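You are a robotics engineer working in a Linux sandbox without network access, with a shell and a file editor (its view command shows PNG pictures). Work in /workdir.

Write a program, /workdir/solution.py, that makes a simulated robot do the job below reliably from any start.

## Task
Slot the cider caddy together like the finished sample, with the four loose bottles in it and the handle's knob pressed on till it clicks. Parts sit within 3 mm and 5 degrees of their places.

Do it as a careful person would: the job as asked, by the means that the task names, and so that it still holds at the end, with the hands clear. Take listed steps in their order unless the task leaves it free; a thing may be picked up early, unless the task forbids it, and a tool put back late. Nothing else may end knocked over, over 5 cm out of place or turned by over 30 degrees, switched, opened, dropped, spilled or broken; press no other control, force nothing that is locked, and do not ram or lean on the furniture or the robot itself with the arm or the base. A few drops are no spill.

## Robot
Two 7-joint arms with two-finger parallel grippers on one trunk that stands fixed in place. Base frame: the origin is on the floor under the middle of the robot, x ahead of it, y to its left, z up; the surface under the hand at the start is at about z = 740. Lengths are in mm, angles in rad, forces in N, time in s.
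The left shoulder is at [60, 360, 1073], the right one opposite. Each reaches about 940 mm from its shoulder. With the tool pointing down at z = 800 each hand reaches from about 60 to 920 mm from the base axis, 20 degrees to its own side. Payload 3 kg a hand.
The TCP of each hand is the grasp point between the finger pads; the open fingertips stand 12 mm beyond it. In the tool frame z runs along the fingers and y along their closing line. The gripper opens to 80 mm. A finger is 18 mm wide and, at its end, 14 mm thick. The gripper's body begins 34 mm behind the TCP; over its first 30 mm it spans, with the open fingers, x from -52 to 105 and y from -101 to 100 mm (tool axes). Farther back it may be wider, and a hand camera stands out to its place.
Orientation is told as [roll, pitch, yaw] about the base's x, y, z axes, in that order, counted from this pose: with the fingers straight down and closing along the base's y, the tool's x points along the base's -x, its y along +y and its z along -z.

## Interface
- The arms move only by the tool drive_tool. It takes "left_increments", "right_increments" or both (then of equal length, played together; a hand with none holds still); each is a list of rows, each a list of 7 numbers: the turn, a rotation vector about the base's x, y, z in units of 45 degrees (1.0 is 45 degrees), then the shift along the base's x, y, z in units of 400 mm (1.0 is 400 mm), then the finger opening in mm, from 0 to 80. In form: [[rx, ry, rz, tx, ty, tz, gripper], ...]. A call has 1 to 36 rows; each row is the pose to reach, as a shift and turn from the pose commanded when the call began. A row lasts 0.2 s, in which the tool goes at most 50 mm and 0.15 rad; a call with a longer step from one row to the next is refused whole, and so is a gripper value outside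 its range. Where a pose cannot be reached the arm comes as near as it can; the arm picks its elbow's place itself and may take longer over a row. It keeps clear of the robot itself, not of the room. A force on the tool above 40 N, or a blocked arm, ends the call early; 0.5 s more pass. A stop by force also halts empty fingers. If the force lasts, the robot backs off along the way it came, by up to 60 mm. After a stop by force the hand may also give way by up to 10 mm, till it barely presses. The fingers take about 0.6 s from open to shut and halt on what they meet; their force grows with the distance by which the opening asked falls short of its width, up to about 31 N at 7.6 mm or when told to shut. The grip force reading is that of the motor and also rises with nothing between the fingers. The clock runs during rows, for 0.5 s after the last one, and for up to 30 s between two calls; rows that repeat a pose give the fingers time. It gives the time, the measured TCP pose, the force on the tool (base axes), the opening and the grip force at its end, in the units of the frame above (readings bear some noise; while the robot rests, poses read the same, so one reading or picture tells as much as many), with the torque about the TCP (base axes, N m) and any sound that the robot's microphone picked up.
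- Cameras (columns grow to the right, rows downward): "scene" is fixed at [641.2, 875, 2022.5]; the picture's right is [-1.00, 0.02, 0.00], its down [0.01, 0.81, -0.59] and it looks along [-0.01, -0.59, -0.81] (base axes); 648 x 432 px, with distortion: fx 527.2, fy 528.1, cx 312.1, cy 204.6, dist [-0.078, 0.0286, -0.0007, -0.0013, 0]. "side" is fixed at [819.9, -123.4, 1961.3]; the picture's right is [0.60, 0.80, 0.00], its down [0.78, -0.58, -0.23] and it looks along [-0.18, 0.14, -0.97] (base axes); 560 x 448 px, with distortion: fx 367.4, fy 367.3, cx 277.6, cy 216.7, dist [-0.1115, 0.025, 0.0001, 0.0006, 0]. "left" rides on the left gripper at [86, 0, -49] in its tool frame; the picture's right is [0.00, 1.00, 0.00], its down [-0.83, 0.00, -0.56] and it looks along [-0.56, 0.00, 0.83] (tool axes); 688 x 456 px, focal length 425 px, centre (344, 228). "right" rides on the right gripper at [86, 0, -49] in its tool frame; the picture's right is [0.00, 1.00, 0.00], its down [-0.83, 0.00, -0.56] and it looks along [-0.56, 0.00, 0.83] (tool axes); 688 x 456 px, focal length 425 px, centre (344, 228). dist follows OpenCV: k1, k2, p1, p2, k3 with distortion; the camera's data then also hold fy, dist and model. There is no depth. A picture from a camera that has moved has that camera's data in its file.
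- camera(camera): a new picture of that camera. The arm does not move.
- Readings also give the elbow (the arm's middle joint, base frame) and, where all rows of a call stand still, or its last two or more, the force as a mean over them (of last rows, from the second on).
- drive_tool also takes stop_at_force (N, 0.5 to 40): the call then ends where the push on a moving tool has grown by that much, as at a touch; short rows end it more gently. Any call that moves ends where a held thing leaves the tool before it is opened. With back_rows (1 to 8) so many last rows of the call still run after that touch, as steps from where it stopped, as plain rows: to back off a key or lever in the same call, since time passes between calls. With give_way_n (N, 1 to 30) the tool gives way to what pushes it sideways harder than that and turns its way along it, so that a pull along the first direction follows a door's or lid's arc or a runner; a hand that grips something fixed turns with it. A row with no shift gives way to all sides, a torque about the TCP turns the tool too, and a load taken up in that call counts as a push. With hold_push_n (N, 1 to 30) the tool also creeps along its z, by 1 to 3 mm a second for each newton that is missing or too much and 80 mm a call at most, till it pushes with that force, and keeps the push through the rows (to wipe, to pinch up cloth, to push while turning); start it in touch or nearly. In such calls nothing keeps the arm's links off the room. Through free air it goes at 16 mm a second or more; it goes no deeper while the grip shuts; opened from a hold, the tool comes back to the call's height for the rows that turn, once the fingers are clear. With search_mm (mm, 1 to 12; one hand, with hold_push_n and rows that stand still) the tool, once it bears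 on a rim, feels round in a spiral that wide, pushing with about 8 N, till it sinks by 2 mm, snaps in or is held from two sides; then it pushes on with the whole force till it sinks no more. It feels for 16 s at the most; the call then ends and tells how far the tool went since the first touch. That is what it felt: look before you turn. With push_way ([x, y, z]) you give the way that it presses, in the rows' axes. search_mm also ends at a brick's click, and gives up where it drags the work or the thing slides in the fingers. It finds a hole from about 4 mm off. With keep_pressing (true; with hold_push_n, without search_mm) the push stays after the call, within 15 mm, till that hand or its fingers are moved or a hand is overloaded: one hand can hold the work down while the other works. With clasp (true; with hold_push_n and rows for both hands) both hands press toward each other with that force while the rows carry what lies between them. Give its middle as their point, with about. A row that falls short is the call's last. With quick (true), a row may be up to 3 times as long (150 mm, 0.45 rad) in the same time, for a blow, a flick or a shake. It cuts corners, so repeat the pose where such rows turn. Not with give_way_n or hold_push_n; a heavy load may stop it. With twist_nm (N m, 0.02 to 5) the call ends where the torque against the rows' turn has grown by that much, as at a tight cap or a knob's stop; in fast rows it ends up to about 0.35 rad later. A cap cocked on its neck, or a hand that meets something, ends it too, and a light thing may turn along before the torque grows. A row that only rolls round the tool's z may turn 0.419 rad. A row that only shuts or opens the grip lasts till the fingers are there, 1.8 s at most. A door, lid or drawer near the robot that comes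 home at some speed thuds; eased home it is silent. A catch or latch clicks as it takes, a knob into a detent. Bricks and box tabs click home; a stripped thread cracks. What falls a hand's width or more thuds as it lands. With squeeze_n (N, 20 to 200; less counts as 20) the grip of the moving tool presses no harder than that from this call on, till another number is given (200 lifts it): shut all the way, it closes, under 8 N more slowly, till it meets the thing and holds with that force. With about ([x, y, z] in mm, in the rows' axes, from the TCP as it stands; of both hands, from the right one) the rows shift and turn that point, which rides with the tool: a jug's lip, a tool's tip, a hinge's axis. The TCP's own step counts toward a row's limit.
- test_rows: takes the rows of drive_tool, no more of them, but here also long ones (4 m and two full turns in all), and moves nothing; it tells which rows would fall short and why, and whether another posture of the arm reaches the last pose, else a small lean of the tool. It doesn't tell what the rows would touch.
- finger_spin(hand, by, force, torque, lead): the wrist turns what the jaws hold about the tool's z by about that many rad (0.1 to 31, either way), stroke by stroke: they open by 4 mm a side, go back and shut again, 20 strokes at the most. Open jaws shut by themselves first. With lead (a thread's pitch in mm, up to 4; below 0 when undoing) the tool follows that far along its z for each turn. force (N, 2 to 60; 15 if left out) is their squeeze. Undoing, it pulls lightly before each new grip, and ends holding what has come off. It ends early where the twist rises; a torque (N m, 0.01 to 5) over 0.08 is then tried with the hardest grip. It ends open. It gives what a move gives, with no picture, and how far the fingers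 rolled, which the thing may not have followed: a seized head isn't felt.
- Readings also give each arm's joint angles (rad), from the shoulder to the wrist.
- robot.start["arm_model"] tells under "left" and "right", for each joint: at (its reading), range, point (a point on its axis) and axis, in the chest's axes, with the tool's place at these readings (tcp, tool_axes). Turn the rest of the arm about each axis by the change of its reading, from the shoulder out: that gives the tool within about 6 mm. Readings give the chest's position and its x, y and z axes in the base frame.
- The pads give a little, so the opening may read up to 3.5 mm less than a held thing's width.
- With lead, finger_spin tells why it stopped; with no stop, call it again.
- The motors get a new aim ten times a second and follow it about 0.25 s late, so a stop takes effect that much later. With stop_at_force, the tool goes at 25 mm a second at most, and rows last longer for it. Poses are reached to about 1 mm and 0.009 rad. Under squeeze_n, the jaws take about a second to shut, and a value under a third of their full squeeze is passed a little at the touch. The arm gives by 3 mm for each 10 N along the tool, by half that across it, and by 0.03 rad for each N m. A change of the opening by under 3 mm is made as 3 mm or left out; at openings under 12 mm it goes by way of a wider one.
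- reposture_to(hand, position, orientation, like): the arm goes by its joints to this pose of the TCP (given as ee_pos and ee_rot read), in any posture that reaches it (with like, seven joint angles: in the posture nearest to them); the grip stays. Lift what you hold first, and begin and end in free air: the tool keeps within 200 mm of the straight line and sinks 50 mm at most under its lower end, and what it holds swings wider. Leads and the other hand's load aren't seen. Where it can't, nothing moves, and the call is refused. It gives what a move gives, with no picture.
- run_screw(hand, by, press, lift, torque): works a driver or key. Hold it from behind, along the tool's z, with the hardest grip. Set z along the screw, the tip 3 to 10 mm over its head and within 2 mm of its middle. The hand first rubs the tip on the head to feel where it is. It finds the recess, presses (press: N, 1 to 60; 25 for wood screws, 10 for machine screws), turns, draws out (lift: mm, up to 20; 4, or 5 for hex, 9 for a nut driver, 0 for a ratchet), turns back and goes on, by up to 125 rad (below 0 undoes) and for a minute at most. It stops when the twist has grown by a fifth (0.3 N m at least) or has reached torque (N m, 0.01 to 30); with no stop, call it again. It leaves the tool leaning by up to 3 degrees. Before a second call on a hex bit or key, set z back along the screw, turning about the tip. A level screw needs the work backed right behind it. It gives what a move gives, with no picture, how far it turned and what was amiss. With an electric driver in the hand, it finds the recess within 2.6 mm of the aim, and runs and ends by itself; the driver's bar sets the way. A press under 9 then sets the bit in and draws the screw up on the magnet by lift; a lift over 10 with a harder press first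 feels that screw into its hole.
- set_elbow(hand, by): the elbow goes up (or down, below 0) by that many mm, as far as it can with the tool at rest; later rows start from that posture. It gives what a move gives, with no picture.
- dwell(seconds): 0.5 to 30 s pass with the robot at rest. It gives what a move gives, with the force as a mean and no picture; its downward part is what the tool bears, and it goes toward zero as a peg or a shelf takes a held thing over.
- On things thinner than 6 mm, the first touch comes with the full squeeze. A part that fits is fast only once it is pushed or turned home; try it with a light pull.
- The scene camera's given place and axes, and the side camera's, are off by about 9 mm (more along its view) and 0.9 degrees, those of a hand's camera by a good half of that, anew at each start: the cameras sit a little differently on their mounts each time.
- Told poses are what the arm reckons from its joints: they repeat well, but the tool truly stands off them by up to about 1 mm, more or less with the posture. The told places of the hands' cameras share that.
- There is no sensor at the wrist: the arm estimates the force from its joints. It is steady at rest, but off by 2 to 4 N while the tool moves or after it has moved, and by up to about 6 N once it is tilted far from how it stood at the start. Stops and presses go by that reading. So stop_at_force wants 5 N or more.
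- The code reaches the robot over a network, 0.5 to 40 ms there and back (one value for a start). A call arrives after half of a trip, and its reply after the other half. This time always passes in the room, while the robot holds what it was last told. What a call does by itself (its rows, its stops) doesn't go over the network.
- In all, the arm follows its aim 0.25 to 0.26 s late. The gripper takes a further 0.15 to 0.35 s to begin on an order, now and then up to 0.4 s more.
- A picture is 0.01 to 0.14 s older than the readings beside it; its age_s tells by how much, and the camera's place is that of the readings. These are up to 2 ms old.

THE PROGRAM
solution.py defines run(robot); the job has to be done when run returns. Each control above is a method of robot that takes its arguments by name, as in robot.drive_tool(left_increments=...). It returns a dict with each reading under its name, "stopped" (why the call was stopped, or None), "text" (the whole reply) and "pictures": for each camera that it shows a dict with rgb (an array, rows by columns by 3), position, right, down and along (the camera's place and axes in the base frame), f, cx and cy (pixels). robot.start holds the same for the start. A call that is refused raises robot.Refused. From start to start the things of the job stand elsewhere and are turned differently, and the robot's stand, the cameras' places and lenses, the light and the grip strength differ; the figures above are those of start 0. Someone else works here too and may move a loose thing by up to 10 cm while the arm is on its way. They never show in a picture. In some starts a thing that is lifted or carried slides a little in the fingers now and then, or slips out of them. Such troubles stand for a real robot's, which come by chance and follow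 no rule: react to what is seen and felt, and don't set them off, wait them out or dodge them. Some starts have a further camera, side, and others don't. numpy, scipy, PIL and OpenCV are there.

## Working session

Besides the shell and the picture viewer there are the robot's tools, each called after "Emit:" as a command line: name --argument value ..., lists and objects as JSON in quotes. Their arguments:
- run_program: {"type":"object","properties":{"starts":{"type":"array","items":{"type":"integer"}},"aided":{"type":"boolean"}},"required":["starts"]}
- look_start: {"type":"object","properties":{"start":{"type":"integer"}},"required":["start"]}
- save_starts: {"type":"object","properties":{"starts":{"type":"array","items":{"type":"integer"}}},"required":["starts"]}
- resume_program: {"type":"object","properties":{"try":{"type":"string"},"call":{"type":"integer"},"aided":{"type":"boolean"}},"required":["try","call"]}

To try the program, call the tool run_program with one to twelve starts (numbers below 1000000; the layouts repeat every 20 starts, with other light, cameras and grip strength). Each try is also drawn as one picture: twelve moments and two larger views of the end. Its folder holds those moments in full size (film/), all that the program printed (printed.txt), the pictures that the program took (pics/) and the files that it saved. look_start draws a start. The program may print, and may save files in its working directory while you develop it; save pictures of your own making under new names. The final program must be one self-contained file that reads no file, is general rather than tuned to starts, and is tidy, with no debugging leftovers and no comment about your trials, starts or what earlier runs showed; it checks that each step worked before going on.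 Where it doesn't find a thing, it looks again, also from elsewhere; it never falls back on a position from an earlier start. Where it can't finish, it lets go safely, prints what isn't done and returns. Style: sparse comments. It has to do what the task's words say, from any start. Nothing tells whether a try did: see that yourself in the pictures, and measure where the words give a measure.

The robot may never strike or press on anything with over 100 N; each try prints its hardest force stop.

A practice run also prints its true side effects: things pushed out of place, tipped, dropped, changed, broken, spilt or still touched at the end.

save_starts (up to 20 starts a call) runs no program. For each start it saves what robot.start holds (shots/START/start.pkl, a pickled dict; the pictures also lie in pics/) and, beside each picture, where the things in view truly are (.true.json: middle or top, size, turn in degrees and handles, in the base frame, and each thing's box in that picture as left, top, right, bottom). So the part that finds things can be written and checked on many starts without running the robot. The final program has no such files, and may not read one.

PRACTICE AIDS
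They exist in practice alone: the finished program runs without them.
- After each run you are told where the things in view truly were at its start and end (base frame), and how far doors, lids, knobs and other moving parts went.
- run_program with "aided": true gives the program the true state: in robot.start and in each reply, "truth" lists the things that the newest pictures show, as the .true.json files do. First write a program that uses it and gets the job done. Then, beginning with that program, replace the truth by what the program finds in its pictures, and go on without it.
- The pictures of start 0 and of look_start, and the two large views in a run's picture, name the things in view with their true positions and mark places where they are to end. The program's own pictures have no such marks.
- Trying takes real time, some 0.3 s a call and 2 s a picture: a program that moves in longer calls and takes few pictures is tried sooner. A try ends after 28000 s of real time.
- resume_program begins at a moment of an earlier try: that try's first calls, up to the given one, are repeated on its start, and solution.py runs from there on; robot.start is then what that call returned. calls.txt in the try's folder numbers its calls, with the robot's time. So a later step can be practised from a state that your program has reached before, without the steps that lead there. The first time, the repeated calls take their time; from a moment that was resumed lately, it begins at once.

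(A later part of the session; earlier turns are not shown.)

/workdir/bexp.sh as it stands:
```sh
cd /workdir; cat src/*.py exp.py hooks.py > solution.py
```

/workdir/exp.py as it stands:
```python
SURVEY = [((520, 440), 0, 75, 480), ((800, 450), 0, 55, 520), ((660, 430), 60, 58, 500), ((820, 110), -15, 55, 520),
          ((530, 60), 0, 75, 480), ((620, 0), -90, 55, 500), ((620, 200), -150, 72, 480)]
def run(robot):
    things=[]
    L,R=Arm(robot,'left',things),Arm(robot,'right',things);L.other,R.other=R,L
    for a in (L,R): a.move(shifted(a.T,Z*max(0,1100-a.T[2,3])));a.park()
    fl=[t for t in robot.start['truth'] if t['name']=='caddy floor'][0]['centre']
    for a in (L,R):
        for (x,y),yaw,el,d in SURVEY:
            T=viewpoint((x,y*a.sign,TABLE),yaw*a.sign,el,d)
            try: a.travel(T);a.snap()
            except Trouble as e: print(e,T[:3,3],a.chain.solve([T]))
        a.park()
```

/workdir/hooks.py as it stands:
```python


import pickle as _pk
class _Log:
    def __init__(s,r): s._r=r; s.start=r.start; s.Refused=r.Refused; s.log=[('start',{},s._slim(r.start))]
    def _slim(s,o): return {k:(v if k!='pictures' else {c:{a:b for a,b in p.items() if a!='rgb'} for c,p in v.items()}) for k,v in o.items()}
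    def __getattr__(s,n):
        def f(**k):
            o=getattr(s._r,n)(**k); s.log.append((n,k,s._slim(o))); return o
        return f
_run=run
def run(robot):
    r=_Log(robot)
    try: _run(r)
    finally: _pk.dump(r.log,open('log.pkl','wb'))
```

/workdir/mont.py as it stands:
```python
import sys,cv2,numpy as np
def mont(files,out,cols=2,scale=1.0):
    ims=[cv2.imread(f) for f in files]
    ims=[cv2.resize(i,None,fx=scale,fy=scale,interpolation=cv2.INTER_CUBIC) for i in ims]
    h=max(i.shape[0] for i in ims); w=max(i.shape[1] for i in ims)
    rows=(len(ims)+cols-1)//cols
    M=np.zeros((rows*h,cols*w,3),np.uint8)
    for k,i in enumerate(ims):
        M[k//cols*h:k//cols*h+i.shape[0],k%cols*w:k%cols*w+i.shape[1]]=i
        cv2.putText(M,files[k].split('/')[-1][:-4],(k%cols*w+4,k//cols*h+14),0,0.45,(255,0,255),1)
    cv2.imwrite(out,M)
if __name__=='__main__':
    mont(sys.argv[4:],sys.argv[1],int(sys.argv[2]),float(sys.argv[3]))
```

```bash
cd /workdir && cat src/a_geometry.py src/b_parts.py src/c0_colour.py
```

```text
"""Slots the cider caddy together with two arms, guided by the hand cameras."""
import itertools

import cv2
import numpy as np
from scipy import ndimage
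from scipy.spatial.transform import Rotation

TABLE = 740.0
X, Y, Z = np.eye(3)
DOWN = np.diag([-1.0, 1.0, -1.0])
rad = np.radians
norm = np.linalg.norm


# ---------------------------------------------------------------- poses

def pose(p=(0, 0, 0), R=None):
    T = np.eye(4)
    T[:3, 3] = p
    if R is not None:
        T[:3, :3] = R
    return T


def turn(v):
    return cv2.Rodrigues(np.asarray(v, float))[0]


def turn_of(R):
    return Rotation.from_matrix(R[:3, :3]).as_rotvec()


def spin(axis, degrees):
    return pose(R=turn(axis * rad(degrees)))


def at(x=0.0, y=0.0, z=0.0, yaw=0.0):
    return pose((x, y, z), turn(Z * rad(yaw)))


def inv(T):
    return pose(-T[:3, :3].T @ T[:3, 3], T[:3, :3].T)


def apply(T, points):
    return np.asarray(points, float) @ T[:3, :3].T + T[:3, 3]


def shifted(T, by):
    return pose(T[:3, 3] + by, T[:3, :3])


def nudged(T, step):
    return T @ pose(step[:3], turn(step[3:]))


def step_between(A, B):
    D = inv(A) @ B
    return np.r_[D[:3, 3], turn_of(D)]


def gap(A, B):
    step = step_between(A, B)
    return norm(step[:3]), np.degrees(norm(step[3:]))


def blend(A, B, share):
    R = turn(share * turn_of(B[:3, :3] @ A[:3, :3].T)) @ A[:3, :3]
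    return pose(A[:3, 3] + share * (B[:3, 3] - A[:3, 3]), R)


def heading(T):
    return np.degrees(np.arctan2(T[1, 0], T[0, 0]))


def unit(v):
    return v / np.maximum(norm(v, axis=-1, keepdims=True), 1e-9)


def wrap(degrees, period=360):
    return (degrees + period / 2) % period - period / 2


# ---------------------------------------------------------------- solids

class Outline:
    """Signed distance to a polygon with holes, from a raster."""
    CELL, RIM = 0.25, 12.0

    def __init__(self, loops):
        self.low = loops[0].min(0) - self.RIM
        self.high = loops[0].max(0) + self.RIM
        size = ((self.high - self.low) / self.CELL).astype(int) + 2
        solid = np.zeros(size[::-1], np.uint8)
        for k, loop in enumerate(loops):
            corners = np.round((loop - self.low) / self.CELL * 16).astype(np.int32)
            cv2.fillPoly(solid, [corners], int(k == 0), shift=4)
        outer, inner = (cv2.distanceTransform(m, cv2.DIST_L2, cv2.DIST_MASK_PRECISE) for m in (1 - solid, solid))
        self.field = np.where(solid, 1 - inner, outer) * self.CELL

    def distance(self, u, v):
        cu, cv = np.clip(u, self.low[0], self.high[0]), np.clip(v, self.low[1], self.high[1])
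        d = self.field[((cv - self.low[1]) / self.CELL + 0.5).astype(int), ((cu - self.low[0]) / self.CELL + 0.5).astype(int)]
        out = np.hypot(u - cu, v - cv)
        return np.where(out > 0, np.maximum(np.hypot(d, out), out + self.RIM), d)


def oriented(loop, sign):
    loop = np.array(loop, float)
    area = np.sum(loop[:, 0] * np.roll(loop[:, 1], -1) - loop[:, 1] * np.roll(loop[:, 0], -1))
    return loop if area * sign > 0 else loop[::-1]


class Prism:
    """A polygon with holes, drawn out along one axis."""

    def __init__(self, colour, outline, axis, low, high, holes=()):
        self.colour, self.axis, self.low, self.high = colour, axis, low, high
        self.uv = [k for k in range(3) if k != axis]
        loops = [oriented(outline, 1)] + [oriented(h, -1) for h in holes]
        self.outline = Outline(loops)
        self.edges = []
        w = np.eye(3)[axis]
        for loop in loops:
            corners = np.zeros((len(loop), 3))
            corners[:, self.uv] = loop
            side = np.roll(loop, -1, 0) - loop
            normals = np.zeros_like(corners)
            normals[:, self.uv] = unit(side[:, ::-1] * [1, -1])
            for k, (a, b) in enumerate(zip(corners, np.roll(corners, -1, 0))):
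                self.edges += [(a + low * w, b + low * w, normals[k], -w), (a + high * w, b + high * w, normals[k], w),
                               (a + low * w, a + high * w, normals[k], normals[k - 1])]

    def distance(self, p):
        flat = self.outline.distance(p[..., self.uv[0]], p[..., self.uv[1]])
        deep = np.abs(p[..., self.axis] - (self.low + self.high) / 2) - (self.high - self.low) / 2
        return np.minimum(np.maximum(flat, deep), 0) + np.hypot(np.maximum(flat, 0), np.maximum(deep, 0))


class Lathe:
    """A profile of (radius, height) turned about z."""
    SIDES = 32

    def __init__(self, colour, profile):
        self.colour = colour
        profile = np.array(profile, float)
        self.outline = Outline([np.r_[profile, profile[::-1] * [-1, 1]]])
        side = np.diff(profile, axis=0)
        normals = unit(side[:, ::-1] * [1, -1])
        step = 2 * np.pi / self.SIDES

        def round_(q, k):
            return np.array([q[0] * np.cos(k * step), q[0] * np.sin(k * step), q[1]])

        self.edges = []
        for k, j in itertools.product(range(self.SIDES), range(1, len(profile) - 1)):
            self.edges.append((round_(profile[j], k), round_(profile[j], k + 1),
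                               round_(normals[j - 1], k + 0.5), round_(normals[j], k + 0.5)))
            if abs(normals[j][0]) > 0.1:
                self.edges.append((round_(profile[j], k), round_(profile[j + 1], k),
                                   round_(normals[j], k - 0.5), round_(normals[j], k + 0.5)))

    def distance(self, p):
        return self.outline.distance(np.hypot(p[..., 0], p[..., 1]), p[..., 2])


def rectangle(u0, u1, v0, v1):
    return [(u0, v0), (u1, v0), (u1, v1), (u0, v1)]


def circle(u, v, radius):
    return [(u + radius * np.cos(a), v + radius * np.sin(a)) for a in np.arange(24) * np.pi / 12]


def mirrored(half):
    return half + [(-u, v) for u, v in half[::-1]]


def block(colour, x, y, z):
    return Prism(colour, rectangle(*x, *y), 2, *z)


class Shape:
    """Solids that move as one, with points along their edges and over their faces."""

    def __init__(self, name, solids, pitch=3.0):
        self.name, self.solids = name, solids
        rows = []
        for solid in solids:
            for a, b, n1, n2 in solid.edges:
                count = max(1, int(norm(b - a) / pitch))
                rows += [np.r_[a + (b - a) * (k + 0.5) / count, unit(b - a), n1, n2, solid.colour] for k in range(count)]
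        rows = np.array(rows)
        self.low, self.high = rows[:, :3].min(0), rows[:, :3].max(0)
        self.middle, self.radius = (self.low + self.high) / 2, norm(self.high - self.low) / 2
        rows = rows[self.distance(rows[:, :3] + 0.5 * unit(rows[:, 6:9] + rows[:, 9:12])) > 0.1]
        self.points, self.tangents, self.n1, self.n2 = (rows[:, k:k + 3] for k in (0, 3, 6, 9))
        self.colours = rows[:, 12].astype(int)
        self.crease = np.sum(self.n1 * self.n2, 1) < 0.8
        self.hull = self.points[np.unique(np.round(self.points / 6), axis=0, return_index=True)[1]]

    def distance(self, p):
        return np.min([solid.distance(p) for solid in self.solids], 0)

    def entry(self, eye, points, short=1.0):
        """Share of the way from the eye to each point at which this shape is met; inf where it is not."""
        way = points - eye
        length = norm(way, axis=1)
        with np.errstate(divide="ignore", invalid="ignore"):
            t0, t1 = (self.low - 0.2 - eye) / way, (self.high + 0.2 - eye) / way
        t = np.maximum(np.minimum(t0, t1).max(1), 0)
        last = np.minimum(np.maximum(t0, t1).min(1), 1 - short / length)
        found = np.full(len(points), np.inf)
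        live = np.flatnonzero(t < last)
        for _ in range(60):
            if not len(live):
                break
            d = self.distance(eye + way[live] * t[live, None])
            met = d < -0.2
            found[live[met]] = t[live[met]]
            t[live] += np.maximum(d + 0.3, 0.8) / length[live]
            live = live[~met & (t[live] < last[live])]
        return found


# ---------------------------------------------------------------- the kit (origins: middle of the foot)

GREY, WOOD, BLUE, GREEN, BROWN, GOLD, BLACK = range(7)
SHOULDER, BOARD_TOP = 65.3, 28.0
END_X, PEG_X, RAIL_Y, RAIL_Z, HOLE_Z, CELL = 71.0, 89.0, 70.0, 50.0, 180.0, 34.0


def make_floor():
    half = [(110, -22), (110, 22), (SHOULDER, 22), (SHOULDER, 64)]
    outline = [(SHOULDER, -64), (SHOULDER, -22)] + half
    holes = [rectangle(s * 78, s * 99.3, -6.6, 6.6) for s in (1, -1)]
    solids = [Prism(WOOD, mirrored(outline), 2, 16, BOARD_TOP, holes)]
    for s in (1, -1):
        solids.append(block(WOOD, (s * 42, s * 58), (-60, 60), (0, 16)))
        solids.append(Prism(WOOD, [(s * 110, -22), (s * 116, -18), (s * 116, 18), (s * 110, 22)], 2, 18, 26))
    return Shape("floor", solids)


def make_end():
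    half = [(88, 0), (88, 100), (76, 100), (73.9, 96), (73.9, 75), (64.7, 75), (64.7, 96), (22.3, 190), (13.3, 202)]
    return Shape("end", [Prism(BLUE, mirrored(half), 1, -6, 6, [rectangle(-22.7, 22.7, 15.4, 28.6), circle(0, HOLE_Z, 8.7)])])


def make_rail():
    half = [(65.5, 0), (65.5, 25), (79.5, 25), (79.5, 0), (98, 0), (98, 50)]
    return Shape("rail", [Prism(GREEN, mirrored(half), 1, -4, 4)])


def make_divider(name, flip):
    half = [(63, 0), (63, 60), (7, 60), (4.6, 56), (4.6, 30)]
    return Shape(name, [Prism(WOOD, [(u, 60 - v if flip else v) for u, v in mirrored(half)], 1, -4, 4)])


def make_peg():
    half = [(4, 0), (6, 5), (6, 26), (13, 26), (13, 52)]
    return Shape("peg", [Prism(BROWN, mirrored(half), 1, -10, 10)], 2.0)


def make_rack():
    walls = [(-75, -59.5), (-50.5, -4.5), (4.5, 48.5), (61.5, 75)]
    return Shape("rack", [block(BROWN, (-50, 50), (-75, 75), (0, 8))] + [block(BROWN, (-50, 50), w, (8, 28)) for w in walls])


def make_rest():
    posts = [block(WOOD, (x - 6, x + 6), (s * 8.8, s * 22), (5, 25)) for x in (-55, 55) for s in (1, -1)]
    return Shape("rest", [block(WOOD, (-70, 70), (-22, 22), (0, 5))] + posts)


FLOOR, END, RAIL, PEG, RACK, REST = make_floor(), make_end(), make_rail(), make_peg(), make_rack(), make_rest()
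LOWER, UPPER = make_divider("lower divider", False), make_divider("upper divider", True)
HOLDER = Shape("holder", [Prism(WOOD, rectangle(-60, 60, -25, 25), 2, 0, 30,
                                [rectangle(x - 11, x + 11, -6.6, 6.6) for x in (-30, 30)])])
KNOB = Shape("knob", [Lathe(BROWN, [(0, 0), (14, 0), (14, 18), (11, 21), (0, 21)])], 2.0)
HANDLE = Shape("handle", [Lathe(BROWN, [(0, 0), (11, 0), (14, 3), (14, 15), (0, 15)]),
                          Lathe(WOOD, [(0, 15), (8, 15), (8, 182), (5, 187), (0, 187)])], 2.5)
BOTTLE = Shape("bottle", [Lathe(BROWN, [(0, 0), (24, 0), (26, 3), (26, 72), (23, 84), (16, 98), (12.5, 110), (12, 126), (0, 126)]),
                          Lathe(GOLD, [(0, 126), (14, 126), (13.5, 132), (0, 132)])])

# The gripper, in the tool frame. A finger's pad lies at y = 0; BLIND is the room it may hide from the hand's camera.
FINGER = Shape("finger", [Prism(BLACK, [(0, 12), (14, 12), (14, -4), (24, -24), (24, -36), (9, -36), (8, -5), (0, -4)], 0, -9.5, 9.5)])
BLIND = Shape("blind", [Prism(BLACK, [(-1, 13.5), (16, 13.5), (17, -4), (27, -24), (27, -40), (-1, -40)], 0, -11, 11)])
PALM = Shape("palm", [
    Prism(GREY, mirrored([(93, -34), (101, -44), (101, -112)]), 0, -21, 21),
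    block(GREY, (-46, 46), (-46, 46), (-250, -98)), block(GREY, (-60, 30), (-92, 92), (-150, -108)),
    block(BLACK, (-52, -21), (-15, 15), (-85, -44)),
    Prism(BLACK, [(21, -88), (68, -66), (68, -54), (88, -40), (112, -68), (92, -88), (21, -104)], 1, -18, 18)])
PAD = 4.0
LENS = pose((86, 0, -48), np.array([[0, -0.827, -0.562], [1, 0, 0], [0, -0.562, 0.827]]))


def ramp(x, zero, one):
    return np.clip((x - zero) / (one - zero), 0, 1)


def classify(rgb):
    """For each pixel how well it suits each colour of the kit, with the table taken as grey."""
    logs = np.log(rgb + 6)
    red, blue, light = logs[..., 0] - logs[..., 1], logs[..., 2] - logs[..., 1], logs[..., 1]
    white = np.array([0.03, -0.11, 5.0])
    for spread_ in (0.12, 0.06):
        table = (np.hypot(red - white[0], blue - white[1]) < spread_) & (light > 4.1) & (light < 5.5)
        if table.mean() > 0.03:
            white = np.array([np.median(c[table][::7]) for c in (red, blue, light)], np.float32)
    red, blue, light = red - white[0], blue - white[1], light - white[2]
    chroma, hue = np.hypot(red, blue), np.degrees(np.arctan2(blue, red))
    out = np.zeros(rgb.shape[:2] + (6,), np.float32)
    out[..., GREY] = ramp(chroma, 0.19, 0.11) * ramp(light, -1.1, -0.6)
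    out[..., WOOD] = ramp(chroma, 0.12, 0.2) * ramp(hue, -82, -74) * ramp(hue, -38, -48) * ramp(light, -1.7, -0.9)
    out[..., BLUE] = ramp(0.55 * blue - 0.8 * red, 0.12, 0.25)
    out[..., GREEN] = ramp(chroma, 0.2, 0.35) * ramp(hue, -135, -120) * ramp(hue, -82, -89)
    out[..., BROWN] = ramp(red, 0.06, 0.18) * ramp(hue, -72, -60) * ramp(light, -0.4, -0.85)
    out[..., GOLD] = ramp(chroma, 0.14, 0.25) * ramp(hue, -100, -92) * ramp(hue, -66, -74)
    return out
```

```bash
cd /workdir && cat src/c_vision.py dev.py
```

```text
# ---------------------------------------------------------------- seeing

class Thing:
    def __init__(self, shape, T):
        self.shape, self.T, self.name = shape, T, shape.name

    @property
    def p(self):
        return self.T[:3, 3]

    @property
    def middle(self):
        return apply(self.T, self.shape.middle)

    def distance(self, points):
        return self.shape.distance(apply(inv(self.T), points))


def fingers(shape, tool, width):
    return [Thing(shape, tool @ at(yaw=yaw) @ at(y=width / 2)) for yaw in (0, 180)]


class Mount:
    """How a camera truly sits against its told place."""

    def __init__(self):
        self.T = np.eye(4)


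class View:
    def __init__(self, picture, mount, tool=None, width=80.0):
        self.rgb = picture["rgb"].astype(np.float32)
        self.smooth = cv2.GaussianBlur(self.rgb, (0, 0), 0.6)
        self.told = pose(picture["position"], Rotation.from_matrix(
            np.array([picture["right"], picture["down"], picture["along"]]).T).as_matrix())
        self.mount, self.slack, self.tool = mount, np.eye(4), tool
        self.f = np.array([picture["f"], picture.get("fy", picture["f"])])
        self.centre = np.array([picture["cx"], picture["cy"]]) - 0.5
        self.size = np.array(self.rgb.shape[1::-1])
        self.fingers = [] if tool is None else fingers(BLIND, tool, width)
        self.classes = classify(self.smooth)

    @property
    def T(self):
        return self.told @ self.mount.T @ self.slack

    def project(self, points):
        q = apply(inv(self.T), points)
        return q[..., :2] / np.maximum(q[..., 2:], 1.0) * self.f + self.centre

    def rays(self, pixels):
        flat = (np.asarray(pixels, float) - self.centre) / self.f
        return np.concatenate([flat, np.ones_like(flat[..., :1])], -1) @ self.T[:3, :3].T

    def inside(self, pixels, rim=2):
        return np.all((pixels > rim) & (pixels < self.size - 1 - rim), -1)

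    def first(self, points, things, short=1.0):
        """For each point the index of the nearest thing in front of it, or -1."""
        eye = self.T[:3, 3]
        best, index = np.full(len(points), np.inf), np.full(len(points), -1)
        length = norm(points - eye, axis=1)
        ways = (points - eye) / length[:, None]
        for k, thing in enumerate(things):
            to = thing.middle - eye
            near = np.flatnonzero((norm(np.cross(ways, to), axis=1) < thing.shape.radius) & (ways @ to - thing.shape.radius < length))
            if len(near):
                back = inv(thing.T)
                t = thing.shape.entry(apply(back, eye), apply(back, points[near]), short)
                closer = t < best[near]
                best[near[closer]], index[near[closer]] = t[closer], k
        return index


def sample(image, pixels):
    flat = pixels.reshape(-1, 2).astype(np.float32)
    padded = np.resize(flat, (-(-len(flat) // 256), 256, 2))
    layers = [cv2.remap(np.ascontiguousarray(image[..., k:k + 4]), padded, None, cv2.INTER_LINEAR,
                        borderMode=cv2.BORDER_REPLICATE).reshape(padded.size // 2, -1) for k in range(0, image.shape[2], 4)]
    return np.hstack(layers)[:len(flat)].reshape(*pixels.shape[:-1], -1)


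class Edges:
    """The edge points of a thing that a view should show, and where the picture has them."""

    def __init__(self, view, thing, others, reach):
        shape, self.view, self.thing = thing.shape, view, thing
        eye = apply(inv(thing.T), view.T[:3, 3])
        ways = unit(eye - shape.points)
        face1, face2 = np.sum(ways * shape.n1, 1), np.sum(ways * shape.n2, 1)
        rim = (face1 > 0) != (face2 > 0)
        world = apply(thing.T, shape.points)
        pixels = view.project(world)
        ahead = (world - view.T[:3, 3]) @ view.T[:3, 2] > 30
        index = np.flatnonzero((rim | (shape.crease & (np.minimum(face1, face2) > 0.1))) & ahead & view.inside(pixels, 4))
        if len(index):
            lifted = shape.points[index] + 0.4 * unit(shape.n1[index] + shape.n2[index])
            index = index[view.first(apply(thing.T, lifted), [thing] + others + view.fingers) < 0]
        along = view.project(apply(thing.T, shape.points[index] + 0.5 * shape.tangents[index])) - pixels[index]
        keep = norm(along, axis=1) > 0.1
        index, along = index[keep], unit(along[keep])
        self.index, self.points, self.count = index, shape.points[index], len(index)
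        self.rim = rim[index]
        if not self.count:
            self.normals, self.targets, self.weights = np.zeros((0, 2)), np.zeros((0, 2)), np.zeros(0)
            return
        pixels, normals = pixels[index], along[:, ::-1] * [1, -1]
        outward = view.project(apply(thing.T, self.points + 0.5 * (shape.n1 + shape.n2)[index])) - pixels
        normals *= np.where(np.sum(outward * normals, 1) < 0, -1, 1)[:, None]
        self.normals = normals
        self.match(pixels, along, shape.colours[index], reach)

    def match(self, pixels, along, colours, reach):
        offsets = np.arange(-reach - 3, reach + 3.1, 0.5)
        line = pixels[:, None] + offsets[:, None] * self.normals[:, None]
        profile = np.mean([sample(self.view.smooth, line + k * along[:, None]) for k in (-1.5, 0, 1.5)], 0)
        rows = np.arange(self.count)
        own = sample(self.view.classes, line)[rows, :, colours]
        slope = norm(profile[:, 2:] - profile[:, :-2], axis=2)
        level = np.sqrt(profile[:, 6:-6].mean(2) / 128 + 0.15)
        left, here, right = slope[:, 4:-6], slope[:, 5:-5], slope[:, 6:-4]
        inner, outer = np.maximum(own[:, 1:-11], own[:, 3:-9]), own[:, 11:-1]
        likely = np.where(self.rim[:, None], (0.03 + inner) * (1.3 - outer), 0.03 + np.minimum(inner, outer))
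        strength = np.minimum(here / level, 25) * likely * ((here >= left) & (here > right))
        offsets = offsets[6:-6]
        pick = np.argmax(strength * np.exp(-0.5 * (offsets / (0.7 * reach)) ** 2), 1)
        a, b, c = left[rows, pick], here[rows, pick], right[rows, pick]
        offset = offsets[pick] + 0.25 * np.clip((a - c) / np.minimum(a - 2 * b + c, -1e-6), -1, 1)
        self.targets = pixels + offset[:, None] * self.normals
        self.weights = np.clip((strength[rows, pick] - 2.0) / 8, 0, 1) * np.where(self.rim, 1.0, 0.5)

    def residuals(self):
        return np.sum((self.view.project(apply(self.thing.T, self.points)) - self.targets) * self.normals, 1)

    def slopes(self):
        """How the residuals change with a step of the thing and with a step of the camera."""
        to_camera = inv(self.view.T) @ self.thing.T
        q = apply(to_camera, self.points)
        n = self.normals * self.view.f
        g = np.c_[n, -np.sum(n * q[:, :2], 1) / q[:, 2]] / q[:, 2:]
        local = g @ to_camera[:3, :3]
        return np.c_[local, np.cross(self.points, local)], -np.c_[g, np.cross(q, g)]


def spread(shift, tilt=None, z=None, yaw=None):
    degrees = [tilt, tilt, tilt if yaw is None else yaw]
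    return np.r_[shift, shift, shift if z is None else z, rad(degrees)]


def fit(free, views, others=(), reaches=(8, 5, 3, 2), mounts=None, slack=None):
    """Moves the things in free (thing: spread of its pose) till their edges lie on those of the views.

    Returns for each thing the share of its outline that was found and the number of outline points.
    """
    blocks = [(thing, "T", s) for thing, s in free.items()]
    blocks += [(mount, "T", s) for mount, s in (mounts or {}).items()]
    blocks += [(view, "slack", slack) for view in views if slack is not None]
    place = {id(owner): slice(6 * k, 6 * k + 6) for k, (owner, _, _) in enumerate(blocks)}
    begin = [getattr(owner, key).copy() if key == "T" else np.eye(4) for owner, key, _ in blocks]
    stiffness = np.concatenate([s for _, _, s in blocks]) ** -2.0
    scene = list(free) + [o for o in others if o not in free]
    for reach in reaches:
        sets = [Edges(view, thing, [o for o in scene if o is not thing], reach) for view in views for thing in free]
        sets = [e for e in sets if e.count]
        for scale in (0.5 * reach, 0.3 * reach, max(0.15 * reach, 0.5)):
            H = np.diag(stiffness)
            b = stiffness * np.concatenate([step_between(T, getattr(o, key)) for T, (o, key, _) in zip(begin, blocks)])
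            for e in sets:
                r = e.residuals()
                w = e.weights / (1 + (r / scale) ** 2) ** 2 / max(scale, 1.0) ** 2
                by_thing, by_camera = e.slopes()
                parts = [(place[id(o)], J) for o, J in ((e.thing, by_thing), (e.view.mount, by_camera), (e.view, by_camera)) if id(o) in place]
                for i, Ji in parts:
                    b[i] += Ji.T @ (w * r)
                    for j, Jj in parts:
                        H[i, j] += Ji.T @ (w[:, None] * Jj)
            step = -np.linalg.solve(H, b)
            for owner, key, _ in blocks:
                setattr(owner, key, nudged(getattr(owner, key), step[place[id(owner)]]))
    quality = {}
    for thing in free:
        found = [((np.abs(e.residuals()) < 1.2) & (e.weights > 0.1))[e.rim] for e in sets if e.thing is thing]
        found = np.concatenate(found) if found else np.zeros(0)
        quality[thing] = (found.mean() if len(found) else 0.0, len(found))
    return quality
import sys,os,glob,json,pickle,time
_src=''.join(open(f).read() for f in sorted(glob.glob('/workdir/src/*.py')))
open('/tmp/built.py','w').write(_src)
exec(compile(_src,'/tmp/built.py','exec'))
np.set_printoptions(precision=2,suppress=True,linewidth=200)
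CAM0=pose((86,0,-48.2),turn([-0.468,-0.468,1.5193]))
def toolof(p): return pose(p['position'],np.array([p['right'],p['down'],p['along']]).T)@inv(CAM0)
def truth_things(tr):
    out=[]
    for x in tr:
        n=x['name'];c=x['centre'];T=at(c[0],c[1],x['foot_top_z'][0],x['yaw'])
        if n=='caddy floor': out.append(Thing(FLOOR,T))
        elif n=='caddy end': out.append(Thing(END,T))
        elif n=='caddy rail':
            out.append(Thing(RAIL,T))
            out.append(Thing(RACK,at(c[0],c[1],740,x['yaw']+(0 if c[1]>[y for y in tr if y['name']=='caddy floor'][0]['centre'][1] else 180))))
        elif n=='caddy divider': out.append(Thing(UPPER if x['tilt']>90 else LOWER,T))
        elif n=='locking peg': out.append(Thing(PEG,T))
        elif n=='pear cider bottle': out.append(Thing(BOTTLE,T))
        elif n=='handle knob': out.append(Thing(KNOB,T))
        elif n=='key holder': out.append(Thing(HOLDER,T))
        elif n=='caddy handle':
            out.append(Thing(HANDLE,at(*c,x['yaw'])@spin(X,90)@at(z=-93.5)))
            out.append(Thing(REST,at(c[0],c[1],740,x['yaw']-90)))
    return out
def truth(s): return truth_things(json.load(open(f'/workdir/shots/{s}/pics/000_scene.true.json'))['things'])
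def overlay(view,things,S=2,reach=3,crop=None):
    im=cv2.resize(view.rgb[...,::-1].astype(np.uint8),None,fx=S,fy=S,interpolation=cv2.INTER_CUBIC)
    for t in things:
        e=Edges(view,t,[o for o in things if o is not t],reach)
        if not e.count: continue
        r=e.residuals()
        for q,a,w in zip(view.project(apply(t.T,e.points)),r,e.weights):
            cv2.circle(im,tuple(int(v) for v in (q+.5)*S*4-2),4,(0,255,0) if abs(a)<1.2 and w>.1 else (0,0,255),-1,cv2.LINE_AA,2)
    return im
def tile(ims,out,cols):
    h=max(i.shape[0] for i in ims); w=max(i.shape[1] for i in ims)
    M=np.zeros((-(-len(ims)//cols)*h,cols*w,3),np.uint8)
    for k,i in enumerate(ims): M[k//cols*h:k//cols*h+i.shape[0],k%cols*w:k%cols*w+i.shape[1]]=i
    cv2.imwrite(out,M)
def faces(shape,things,views,reach=3,fold=(0,1),thr=0.12,minw=6):
    keys={};rows=[]
    lathe=isinstance(shape.solids[0],Lathe)
    def key(p,n):
        p=p.copy();n=n.copy()
        if lathe:
            r=np.hypot(*p[:2]);n=np.array([(n[:2]@p[:2])/r,0,n[2]]);p=np.array([r,0,p[2]])
        for a in fold:
            if p[a]<0: p[a]*=-1;n[a]*=-1
        n=np.round(n,2)+0.
        k=(tuple(n.tolist()),round(float(n@p)*2)/2 if np.abs(n).max()>.99 else ('z',int(p[2]//(10 if lathe else 25))*(10 if lathe else 25)))
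        return keys.setdefault(k,len(keys))
    for v in views:
        for t in things:
            if t.shape is not shape: continue
            e=Edges(v,t,[o for o in things if o is not t],reach)
            if not e.count: continue
            r=e.residuals();J=e.slopes()[0][:,:3]
            for i,k in enumerate(e.index):
                n1,n2=shape.n1[k],shape.n2[k]
                if e.weights[i]<.2: continue
                if n1@n2>.95: c=[J[i]@n1/2,J[i]@n2/2]
                else: c=J[i]@np.linalg.pinv(np.array([n1,n2]))
                rows.append((key(shape.points[k],n1),key(shape.points[k],n2),c[0],c[1],r[i],e.weights[i]))
    A=np.zeros((len(rows),len(keys)));r=np.array([x[4] for x in rows]);w0=np.array([x[5] for x in rows])
    for i,x in enumerate(rows): A[i,x[0]]+=x[2];A[i,x[1]]+=x[3]
    d=np.zeros(len(keys))
    for s in (3,2,1,.7,.5,.5):
        w=w0/(1+((r+A@d)/s)**2);H=A.T@(w[:,None]*A)+np.eye(len(keys))*.5;d=-np.linalg.solve(H,A.T@(w*r))
    sd=np.sqrt(np.diag(np.linalg.inv(H)))
    print('==',shape.name)
    for k,i in sorted(keys.items(),key=lambda x:str(x[0])):
        if abs(d[i])>thr and sd[i]<1/np.sqrt(minw): print('  ',k,'%+.2f +-%.2f'%(d[i],sd[i]*.5))
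def readings(o,h): return pose(o[h+'_ee_pos'],Rotation.from_euler('xyz',o[h+'_ee_rot']).as_matrix()@DOWN)
def load(run):
    d=glob.glob(f'/workdir/runs/{run:03d}_*')[0];log=pickle.load(open(d+'/log.pkl','rb'))
    files=[f for f in sorted(glob.glob(d+'/pics/*.png'),key=lambda f:int(os.path.basename(f).split('_')[0])) if '/000_' not in f];out=[];k=0
    for n,kw,o in log:
        if 'left_ee_pos' in o: last=o
        if n=='camera':
            h=kw['camera'];p=dict(o['pictures'][h]);p['rgb']=cv2.imread(files[k])[...,::-1].copy();p['file']=os.path.basename(files[k]);k+=1
            p['hand']=h;p['o']=last;p['truth']=o.get('truth');out.append(p)
    return log,out
```

```bash
cd /workdir && cat src/e_arm.py
```

```text
# ---------------------------------------------------------------- arms

class Trouble(Exception):
    """A step did not go as planned."""


def hand_pose(p, yaw=0.0, pitch=0.0, pad=0.0):
    """Fingers down at p, turned by yaw and then tipped so that they point ahead by pitch."""
    return at(*p, yaw) @ spin(Y, -pitch) @ pose(R=DOWN) @ at(z=-pad)


def viewpoint(target, yaw, elevation, distance):
    T = hand_pose((0, 0, 0), yaw, 55.8 - elevation)
    return shifted(T, np.asarray(target) - apply(T @ LENS, Z * distance))


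def yaw_of(T):
    """The turn about the vertical, apart from any lean."""
    R = T[:3, :3] @ DOWN
    return np.degrees(np.arctan2(R[1, 0] - R[0, 1], R[0, 0] + R[1, 1]))


def between(a, b, limit=40.0):
    """The gap between two things, looked at no farther than limit."""
    if norm(a.middle - b.middle) - a.shape.radius - b.shape.radius > limit:
        return limit
    for one, other in ((a, b), (b, a)):
        points = apply(inv(other.T) @ one.T, one.shape.hull)
        points = points[np.all((points > other.shape.low - limit) & (points < other.shape.high + limit), 1)]
        if len(points):
            limit = min(limit, other.shape.distance(points).min())
        if limit <= 0:
            break
    return limit


class Chain:
    """An arm's kinematics."""

    def __init__(self, model, chest, sign):
        self.sign = sign
        self.zero, self.range = np.array(model["at"]), np.array(model["range"])
        self.points, self.axes = apply(chest, model["point"]), unit(np.array(model["axis"]) @ chest[:3, :3].T)
        self.tool = chest @ pose(model["tcp"], np.array(model["tool_axes"]).T)
        self.shoulder = self.points[0]
        self.K = np.array([np.cross(np.eye(3), axis) for axis in self.axes])

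    def forward(self, q):
        R, t = np.tile(np.eye(3), (len(q), 1, 1)), np.zeros((len(q), 3))
        points, axes = [], []
        for K, point, axis, angle in zip(self.K, self.points, self.axes, (q - self.zero).T):
            points.append(R @ point + t)
            axes.append(R @ axis)
            R = R @ (np.eye(3) + np.sin(angle)[:, None, None] * K + (1 - np.cos(angle))[:, None, None] * (K @ K))
            t = points[-1] - R @ point
        return R @ self.tool[:3, :3], R @ self.tool[:3, 3] + t, np.stack(points, 1), np.stack(axes, 1)

    def bearing(self, T):
        wrist = apply(T, -207 * Z) - self.shoulder
        return np.degrees(np.arctan2(wrist[1], wrist[0]))

    def twist(self, T):
        """The hand's yaw, counted so that it stays within the last joint's range."""
        middle = self.bearing(T) - 45 * self.sign
        return middle + wrap(yaw_of(T) - middle)

    def solve(self, poses):
        """Elbow-up joint angles for each pose, and how awkward they are (inf: out of reach)."""
        poses = np.array(poses)
        q = np.array([[-self.sign * rad(self.bearing(T)), 0.3, 0, 1.8, 0, 1.0, self.sign * rad(self.twist(T) - self.bearing(T))]
                      for T in poses])
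        for _ in range(25):
            R, p, points, axes = self.forward(q)
            error = np.c_[(poses[:, :3, 3] - p) / 300, Rotation.from_matrix(poses[:, :3, :3] @ R.transpose(0, 2, 1)).as_rotvec()]
            J = np.concatenate([np.cross(axes, p[:, None] - points) / 300, axes], 2)
            H = J @ J.transpose(0, 2, 1) + np.diag([1, 1, 3, 1, 1, 1, 1]) * 1e-3
            b = J @ error[..., None]
            b[:, 2, 0] -= 2e-3 * q[:, 2]
            step = np.linalg.solve(H, b)[..., 0]
            q += step * np.minimum(1, 0.5 / np.maximum(np.abs(step).max(1, keepdims=True), 1e-9))
            q[:, 3] = np.maximum(q[:, 3], 0.6)
        spare = np.minimum(q - self.range[:, 0], self.range[:, 1] - q).min(1)
        awkward = 2 * ramp(spare, 0.7, 0.1) + 2 * ramp(q[:, 3], 1.3, 0.8) + 2 * ramp(q[:, 5], 0.45, 0) + ramp(np.abs(q[:, 4]), 1.2, 2.4)
        return q, np.where((norm(error, axis=1) < 0.01) & (spare > 0.1) & (q[:, 3] > 0.78), awkward, np.inf)

    def links(self, q):
        """Centres of balls that cover the forearm and the wrist."""
        points = self.forward(np.atleast_2d(q))[2]
        forearm = [points[:, 3] + (points[:, 4] - points[:, 3]) * s for s in np.linspace(0, 1, 6)]
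        return np.stack(forearm + [points[:, 6]], 1)


class Arm:
    LINK = 72.0

    def __init__(self, robot, side, things):
        self.robot, self.side, self.things = robot, side, things
        self.sign = 1 if side == "left" else -1
        start = robot.start
        self.chain = Chain(start["arm_model"][side], pose(start["chest position"], np.array(start["chest axes"]).T), self.sign)
        self.mount, self.other = Mount(), None
        self.held = self.hold = None
        self.opening = 80.0
        self.read(start)
        self.aim = self.T
        self.home = hand_pose((400, 470 * self.sign, 1130))

    def read(self, reply):
        if self.side + "_ee_pos" in reply:
            self.T = pose(reply[self.side + "_ee_pos"], Rotation.from_euler("xyz", reply[self.side + "_ee_rot"]).as_matrix() @ DOWN)
            self.force, self.width = np.array(reply[self.side + "_force"]), reply[self.side + "_width"]
            self.q = np.array(reply[self.side + "_joint angles"])
            if self.held:
                self.held.T = self.T @ self.hold

    def call(self, control, **arguments):
        try:
            reply = getattr(self.robot, control)(**arguments)
        except self.robot.Refused as refusal:
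            raise Trouble(f"the robot refused a move: {refusal}")
        self.read(reply)
        self.other.read(reply)
        return reply

    def rows(self, poses):
        return [[*(turn_of(T[:3, :3] @ self.aim[:3, :3].T) / (np.pi / 4)).tolist(), *((T - self.aim)[:3, 3] / 400).tolist(),
                 float(self.opening)] for T in poses]

    def drive(self, poses, **options):
        """Plays poses as rows; returns the last reply."""
        for k in range(0, len(poses), 36):
            reply = self.call("drive_tool", **{self.side + "_increments": self.rows(poses[k:k + 36])}, **options)
            self.aim = poses[k:k + 36][-1]
            if reply["stopped"] or gap(self.aim, self.T)[0] > 8:
                self.aim = self.T
                break
        return reply

    def line(self, A, B, mm, degrees):
        """Poses from A to B; the hand turns the way that its last joint allows."""
        yaws = [self.chain.twist(T) for T in (A, B)]
        if abs(wrap(yaws[1] - yaws[0])) < 20:
            yaws[1] = yaws[0] + wrap(yaws[1] - yaws[0])
        a, b = (pose(T[:3, 3], turn(-Z * rad(yaw)) @ T[:3, :3]) for T, yaw in zip((A, B), yaws))
        count = int(max(gap(a, b)[0] / mm, (gap(a, b)[1] + abs(yaws[1] - yaws[0])) / degrees)) + 1
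        shares = np.arange(1, count + 1) / count
        steps = [blend(a, b, s) for s in shares]
        return [pose(T[:3, 3], turn(Z * rad(np.interp(s, (0, 1), yaws))) @ T[:3, :3]) for T, s in zip(steps, shares)]

    def paced(self, waypoints, speed):
        """Rows through the waypoints at speed (mm a row), easing in and out."""
        fine = [self.aim]
        for T in waypoints:
            fine += self.line(fine[-1], T, speed / 8, min(speed / 5, 8.0) / 8)
        picks, k = [], 0
        while k < len(fine) - 1:
            k += max(1, min(8, 2 + 2 * len(picks), (len(fine) - k) // 2))
            picks.append(fine[k])
        return picks

    def move(self, *waypoints, speed=36.0, opening=None):
        self.opening = self.opening if opening is None else opening
        reply = self.drive(self.paced(waypoints, speed))
        off = gap(self.T, waypoints[-1])
        if reply["stopped"] or off[0] > 4 or off[1] > 2:
            self.aim = self.T
            raise Trouble(f"the {self.side} arm was stopped: {reply['stopped'] or 'out of reach'}")
        self.aim = blend(self.aim, self.T, 0.25)

    def settle(self, T):
        self.move(T, speed=12)
        for _ in range(2):
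            shift, degrees = gap(self.T, T)
            if shift < 0.5 and degrees < 0.3:
                break
            self.drive([pose(self.aim[:3, 3] + (T - self.T)[:3, 3], T[:3, :3] @ self.T[:3, :3].T @ self.aim[:3, :3])])

    def feel(self, by, force=6.0, speed=4.0):
        """Goes straight on till something pushes back; returns whether it did."""
        count = int(norm(by) / speed) + 1
        return bool(self.drive([shifted(self.aim, by * k / count) for k in range(1, count + 1)], stop_at_force=force)["stopped"])

    def grip(self, opening):
        self.opening = opening
        self.drive([self.aim] * 2)

    def snap(self):
        picture = self.robot.camera(camera=self.side)["pictures"][self.side]
        return View(picture, self.mount, self.T, self.width)

    def body(self, T=None, width=None, load=None):
        """The hand, and what it holds (load: shape and its pose in the tool frame), as things."""
        T, width = self.T if T is None else T, self.width if width is None else width
        if load is None and self.held:
            load = self.held.shape, self.hold
        return [Thing(PALM, T)] + fingers(FINGER, T, width) + ([Thing(load[0], T @ load[1])] if load else [])

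    def room(self, T, things, width=None, load=None, q=None, limit=30.0):
        """The least gap between the arm at T and the things or the table."""
        for part in self.body(T, width, load):
            if part.shape in (PALM, FINGER):
                limit = min(limit, apply(part.T, part.shape.hull)[:, 2].min() - TABLE)
            for thing in things:
                limit = between(part, thing, limit)
                if limit <= 0:
                    return limit
        if q is not None:
            balls = self.chain.links(q)[0]
            limit = min([limit, balls[:, 2].min() - TABLE - self.LINK] + [thing.distance(balls).min() - self.LINK for thing in things])
        return limit

    def apart(self, T, q, width=None, load=None):
        """The least gap between the arm at T and the other arm."""
        mine, theirs = self.body(T, width, load), self.other.body()
        my_balls, their_balls = self.chain.links(q)[0], self.other.chain.links(self.other.q)[0]
        gaps = [norm(my_balls[:, None] - their_balls, axis=2).min() - 2 * self.LINK]
        gaps += [part.distance(balls).min() - self.LINK for parts, balls in ((mine, their_balls), (theirs, my_balls)) for part in parts]
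        return min(gaps + [between(a, b, 60) for a in mine for b in theirs])

    def obstacles(self, but=()):
        return [t for t in self.things if t not in (self.held, self.other.held, *but)]

    def reaches(self, poses):
        """Asks the robot whether the arm can follow these poses from where it stands."""
        picks = np.unique(np.linspace(0, len(poses) - 1, 30).round().astype(int))
        try:
            reply = self.robot.test_rows(**{self.side + "_increments": self.rows([poses[k] for k in picks])})
        except self.robot.Refused:
            return True
        return "fall short" not in reply["text"]

    def routes(self, goal):
        def raised(T, z):
            T = shifted(T, Z * max(0, z - T[2, 3]))
            for _ in range(12):
                if norm(apply(T, -207 * Z) - self.chain.shoulder) < 770:
                    break
                T = shifted(T, 15 * unit((self.chain.shoulder - T[:3, 3]) * [1, 1, 0]))
            return T

        yield [goal]
        lowest = max(self.T[2, 3], goal[2, 3])
        heights = [lowest] + [z for z in (900, 960, 1020, 1080, 1140, 1200) if z > lowest + 20]
        for z in heights:
            yield [raised(self.T, z), raised(goal, z), goal]
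        for z in heights[::-1]:
            near = hand_pose((450, 0.5 * (self.T[1, 3] + goal[1, 3]), z), 0.5 * (self.chain.twist(self.T) + self.chain.twist(goal)))
            yield [raised(self.T, z), near, raised(goal, z), goal]

    def passable(self, route, width):
        path = [self.T]
        for T in route:
            path += self.line(path[-1], T, 18, 7)
        q, awkward = self.chain.solve(path)
        if not np.isfinite(awkward[2:]).all():
            return False
        things = self.obstacles()
        ends = [(k, self.room(path[k], things, width, q=q[k]), self.apart(path[k], q[k], width)) for k in (0, len(path) - 1)]
        for k in np.argsort([T[2, 3] for T in path]):
            room = min([22] + [r - 2 + 2 * abs(k - end) for end, r, _ in ends])
            apart = min([45] + [a - 2 + 2 * abs(k - end) for end, _, a in ends])
            if self.room(path[k], things, width, q=q[k], limit=room + 1) < room or self.apart(path[k], q[k], width) < apart:
                return False
        return self.reaches(path[1:])

    def travel(self, goal, opening=None):
        """Goes to a pose in free air by a clear way."""
        width = self.width if self.held or opening is None else max(self.width, opening)
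        for again in (False, True):
            for route in self.routes(goal):
                if self.passable(route, width):
                    return self.move(*route, speed=30 if self.held else 44, opening=opening)
            if not again:
                self.call("set_elbow", hand=self.side, by=150)
                self.aim = self.T
        raise Trouble(f"no clear way for the {self.side} arm")

    def park(self):
        if gap(self.T, self.home)[0] > 10:
            self.travel(self.home)
        if abs(self.q[2]) > 0.5 or abs(self.q[4]) > 0.8:
            self.call("reposture_to", hand=self.side, position=self.home[:3, 3].tolist(), orientation=[0.0, 0.0, 0.0],
                      like=self.chain.solve([self.home])[0][0].tolist())
            self.aim = self.T
```

```bash
cd /workdir && sh bexp.sh && python -c "import time;t=time.time();import solution;print(time.time()-t)"
```

```text
0.4374988079071045
```

Emit:
run_program --starts '[0,1,2]' --aided true

```text
start 0: the program ran to its end; ended at 60 s after 52 calls; force stops 0; side effects: none; picture: runs/005_start0/film.png
truly, at the start (base frame, mm): caddy floor middle [581.0, -5.0, 754.0], turned 31.0 degrees; caddy divider middle [767.0, 176.0, 778.0], turned 16.0 degrees; caddy divider middle [761.0, -266.0, 778.0], turned -29.0 degrees; caddy end middle [736.0, 282.0, 849.0], turned 16.0 degrees; locking peg middle [668.0, -501.0, 766.0], turned 144.0 degrees; caddy rail middle [752.0, 229.0, 773.0], turned 16.0 degrees; caddy end middle [708.0, -362.0, 849.0], turned -29.0 degrees; locking peg middle [677.0, -442.0, 766.0], turned 10.0 degrees; caddy rail middle [735.0, -314.0, 773.0], turned -29.0 degrees; pear cider bottle middle [614.0, 423.0, 806.0], turned 5.0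 degrees; pear cider bottle middle [817.0, 384.0, 806.0], turned 116.0 degrees; pear cider bottle middle [754.0, -522.0, 806.0], turned -82.0 degrees; pear cider bottle middle [776.0, -51.0, 806.0], turned -56.0 degrees; caddy handle middle [581.0, 277.0, 764.0], turned -21.0 degrees; handle knob middle [668.0, -185.0, 751.0], turned -102.0 degrees; key holder middle [550.0, -240.0, 755.0], turned -90.0 degrees
truly, at the end (base frame, mm): caddy floor middle [581.0, -5.0, 754.0], turned 31.0 degrees; caddy divider middle [767.0, 176.0, 778.0], turned 16.0 degrees; caddy divider middle [761.0, -266.0, 778.0], turned -29.0 degrees; caddy end middle [736.0, 282.0, 849.0], turned 16.0 degrees; locking peg middle [668.0, -501.0, 766.0], turned 144.0 degrees; caddy rail middle [752.0, 229.0, 773.0], turned 16.0 degrees; caddy end middle [708.0, -362.0, 849.0], turned -29.0 degrees; locking peg middle [677.0, -442.0, 766.0], turned 10.0 degrees; caddy rail middle [735.0, -314.0, 773.0], turned -29.0 degrees; pear cider bottle middle [614.0, 423.0, 806.0], turned 5.0 degrees; pear cider bottle middle [817.0, 384.0, 806.0], turned 116.0 degrees; pear cider bottle middle [754.0, -522.0, 806.0], turned -82.0 degrees; pear cider bottle middle [776.0, -51.0, 806.0], turned -56.0 degrees; caddy handle middle [581.0, 277.0, 764.0], turned -21.0 degrees; handle knob middle [668.0, -185.0, 751.0], turned -102.0 degrees

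start 1: the program ran to its end; ended at 60 s after 52 calls; force stops 0; side effects: none; picture: runs/005_start1/film.png
truly, at the start (base frame, mm): caddy floor middle [689.0, 175.0, 754.0], turned -91.0 degrees; caddy divider middle [722.0, 349.0, 778.0], turned -27.0 degrees; caddy divider middle [656.0, -102.0, 778.0], turned 14.0 degrees; caddy end middle [772.0, 447.0, 849.0], turned -27.0 degrees; locking peg middle [652.0, -305.0, 766.0], turned 25.0 degrees; caddy rail middle [747.0, 398.0, 773.0], turned -27.0 degrees; caddy end middle [682.0, -208.0, 849.0], turned 14.0 degrees; locking peg middle [646.0, 23.0, 766.0], turned -97.0 degrees; caddy rail middle [669.0, -155.0, 773.0], turned 14.0 degrees; pear cider bottle middle [809.0, 587.0, 806.0], turned 87.0 degrees; pear cider bottle middle [716.0, 594.0, 806.0], turned 49.0 degrees; pear cider bottle middle [732.0, -361.0, 806.0], turned -143.0 degrees; pear cider bottle middle [812.0, -73.0, 806.0], turned -110.0 degrees; caddy handle middle [482.0, 370.0, 764.0], turned 20.0 degrees; handle knob middle [451.0, 88.0, 751.0], turned -176.0 degrees; grooved holder middle [669.0, -155.0, 754.0], turned -76.0 degrees
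truly, at the end (base frame, mm): caddy floor middle [689.0, 175.0, 754.0], turned -91.0 degrees; caddy divider middle [722.0, 349.0, 778.0], turned -27.0 degrees; caddy divider middle [656.0, -102.0, 778.0], turned 14.0 degrees; caddy end middle [772.0, 447.0, 849.0], turned -27.0 degrees; locking peg middle [652.0, -305.0, 766.0], turned 25.0 degrees; caddy rail middle [747.0, 398.0, 773.0], turned -27.0 degrees; caddy end middle [682.0, -208.0, 849.0], turned 14.0 degrees; locking peg middle [646.0, 23.0, 766.0], turned -97.0 degrees; caddy rail middle [669.0, -155.0, 773.0], turned 14.0 degrees; pear cider bottle middle [809.0, 587.0, 806.0], turned 87.0 degrees; pear cider bottle middle [716.0, 594.0, 806.0], turned 49.0 degrees; pear cider bottle middle [732.0, -361.0, 806.0], turned -143.0 degrees; pear cider bottle middle [812.0, -73.0, 806.0], turned -110.0 degrees; caddy handle middle [482.0, 370.0, 764.0], turned 20.0 degrees; handle knob middle [451.0, 88.0, 751.0], turned -176.0 degrees; handle rest middle [483.0, 370.0, 752.0], turned -70.0 degrees

start 2: the program ran to its end; ended at 62 s after 52 calls; force stops 0; side effects: none; picture: runs/005_start2/film.png
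truly, at the start (base frame, mm): caddy floor middle [592.0, -71.0, 754.0], turned 166.0 degrees; caddy divider middle [787.0, 191.0, 778.0], turned -35.0 degrees; caddy divider middle [682.0, -216.0, 778.0], turned 14.0 degrees; caddy end middle [851.0, 281.0, 849.0], turned -35.0 degrees; locking peg middle [641.0, 51.0, 766.0], turned -52.0 degrees; caddy rail middle [819.0, 236.0, 773.0], turned -35.0 degrees; caddy end middle [709.0, -323.0, 849.0], turned 14.0 degrees; locking peg middle [538.0, -399.0, 766.0], turned -143.0 degrees; caddy rail middle [695.0, -270.0, 773.0], turned 14.0 degrees; pear cider bottle middle [627.0, 310.0, 806.0], turned 176.0 degrees; pear cider bottle middle [705.0, 414.0, 806.0], turned 24.0 degrees; pear cider bottle middle [724.0, -536.0, 806.0], turned -177.0 degrees; pear cider bottle middle [673.0, -442.0, 806.0], turned 127.0 degrees; caddy handle middle [511.0, 247.0, 764.0], turned 4.0 degrees; handle knob middle [540.0, -523.0, 751.0], turned 34.0 degrees; handle rest middle [512.0, 247.0, 752.0], turned -86.0 degrees
truly, at the end (base frame, mm): caddy floor middle [592.0, -71.0, 754.0], turned 166.0 degrees; caddy divider middle [787.0, 191.0, 778.0], turned -35.0 degrees; caddy divider middle [682.0, -216.0, 778.0], turned 14.0 degrees; caddy end middle [851.0, 281.0, 849.0], turned -35.0 degrees; locking peg middle [641.0, 51.0, 766.0], turned -52.0 degrees; caddy rail middle [819.0, 236.0, 773.0], turned -35.0 degrees; caddy end middle [709.0, -323.0, 849.0], turned 14.0 degrees; locking peg middle [538.0, -399.0, 766.0], turned -143.0 degrees; caddy rail middle [695.0, -270.0, 773.0], turned 14.0 degrees; pear cider bottle middle [627.0, 310.0, 806.0], turned 176.0 degrees; pear cider bottle middle [705.0, 414.0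, 806.0], turned 24.0 degrees; pear cider bottle middle [724.0, -536.0, 806.0], turned -177.0 degrees; pear cider bottle middle [673.0, -442.0, 806.0], turned 127.0 degrees; caddy handle middle [511.0, 247.0, 764.0], turned 4.0 degrees; handle knob middle [540.0, -523.0, 751.0], turned 34.0 degrees
```

```bash
cd /workdir && ls runs/005_start0 runs/005_start0/pics | head -60; cat runs/005_start0/printed.txt; python mont.py v/m.png 4 0.7 $(ls runs/005_start0/pics/*.png | grep -v /000_)
```

```text
runs/005_start0:
calls.txt
film
film.png
log.pkl
pics
printed.txt
solution.py

runs/005_start0/pics:
000_left.json
000_left.png
000_right.json
000_right.png
000_scene.json
000_scene.png
000_side.json
000_side.png
010_left.json
010_left.png
014_left.json
014_left.png
017_left.json
017_left.png
021_left.json
021_left.png
024_left.json
024_left.png
028_left.json
028_left.png
031_left.json
031_left.png
037_right.json
037_right.png
040_right.json
040_right.png
044_right.json
044_right.png
047_right.json
047_right.png
051_right.json
051_right.png
054_right.json
054_right.png
058_right.json
058_right.png
```

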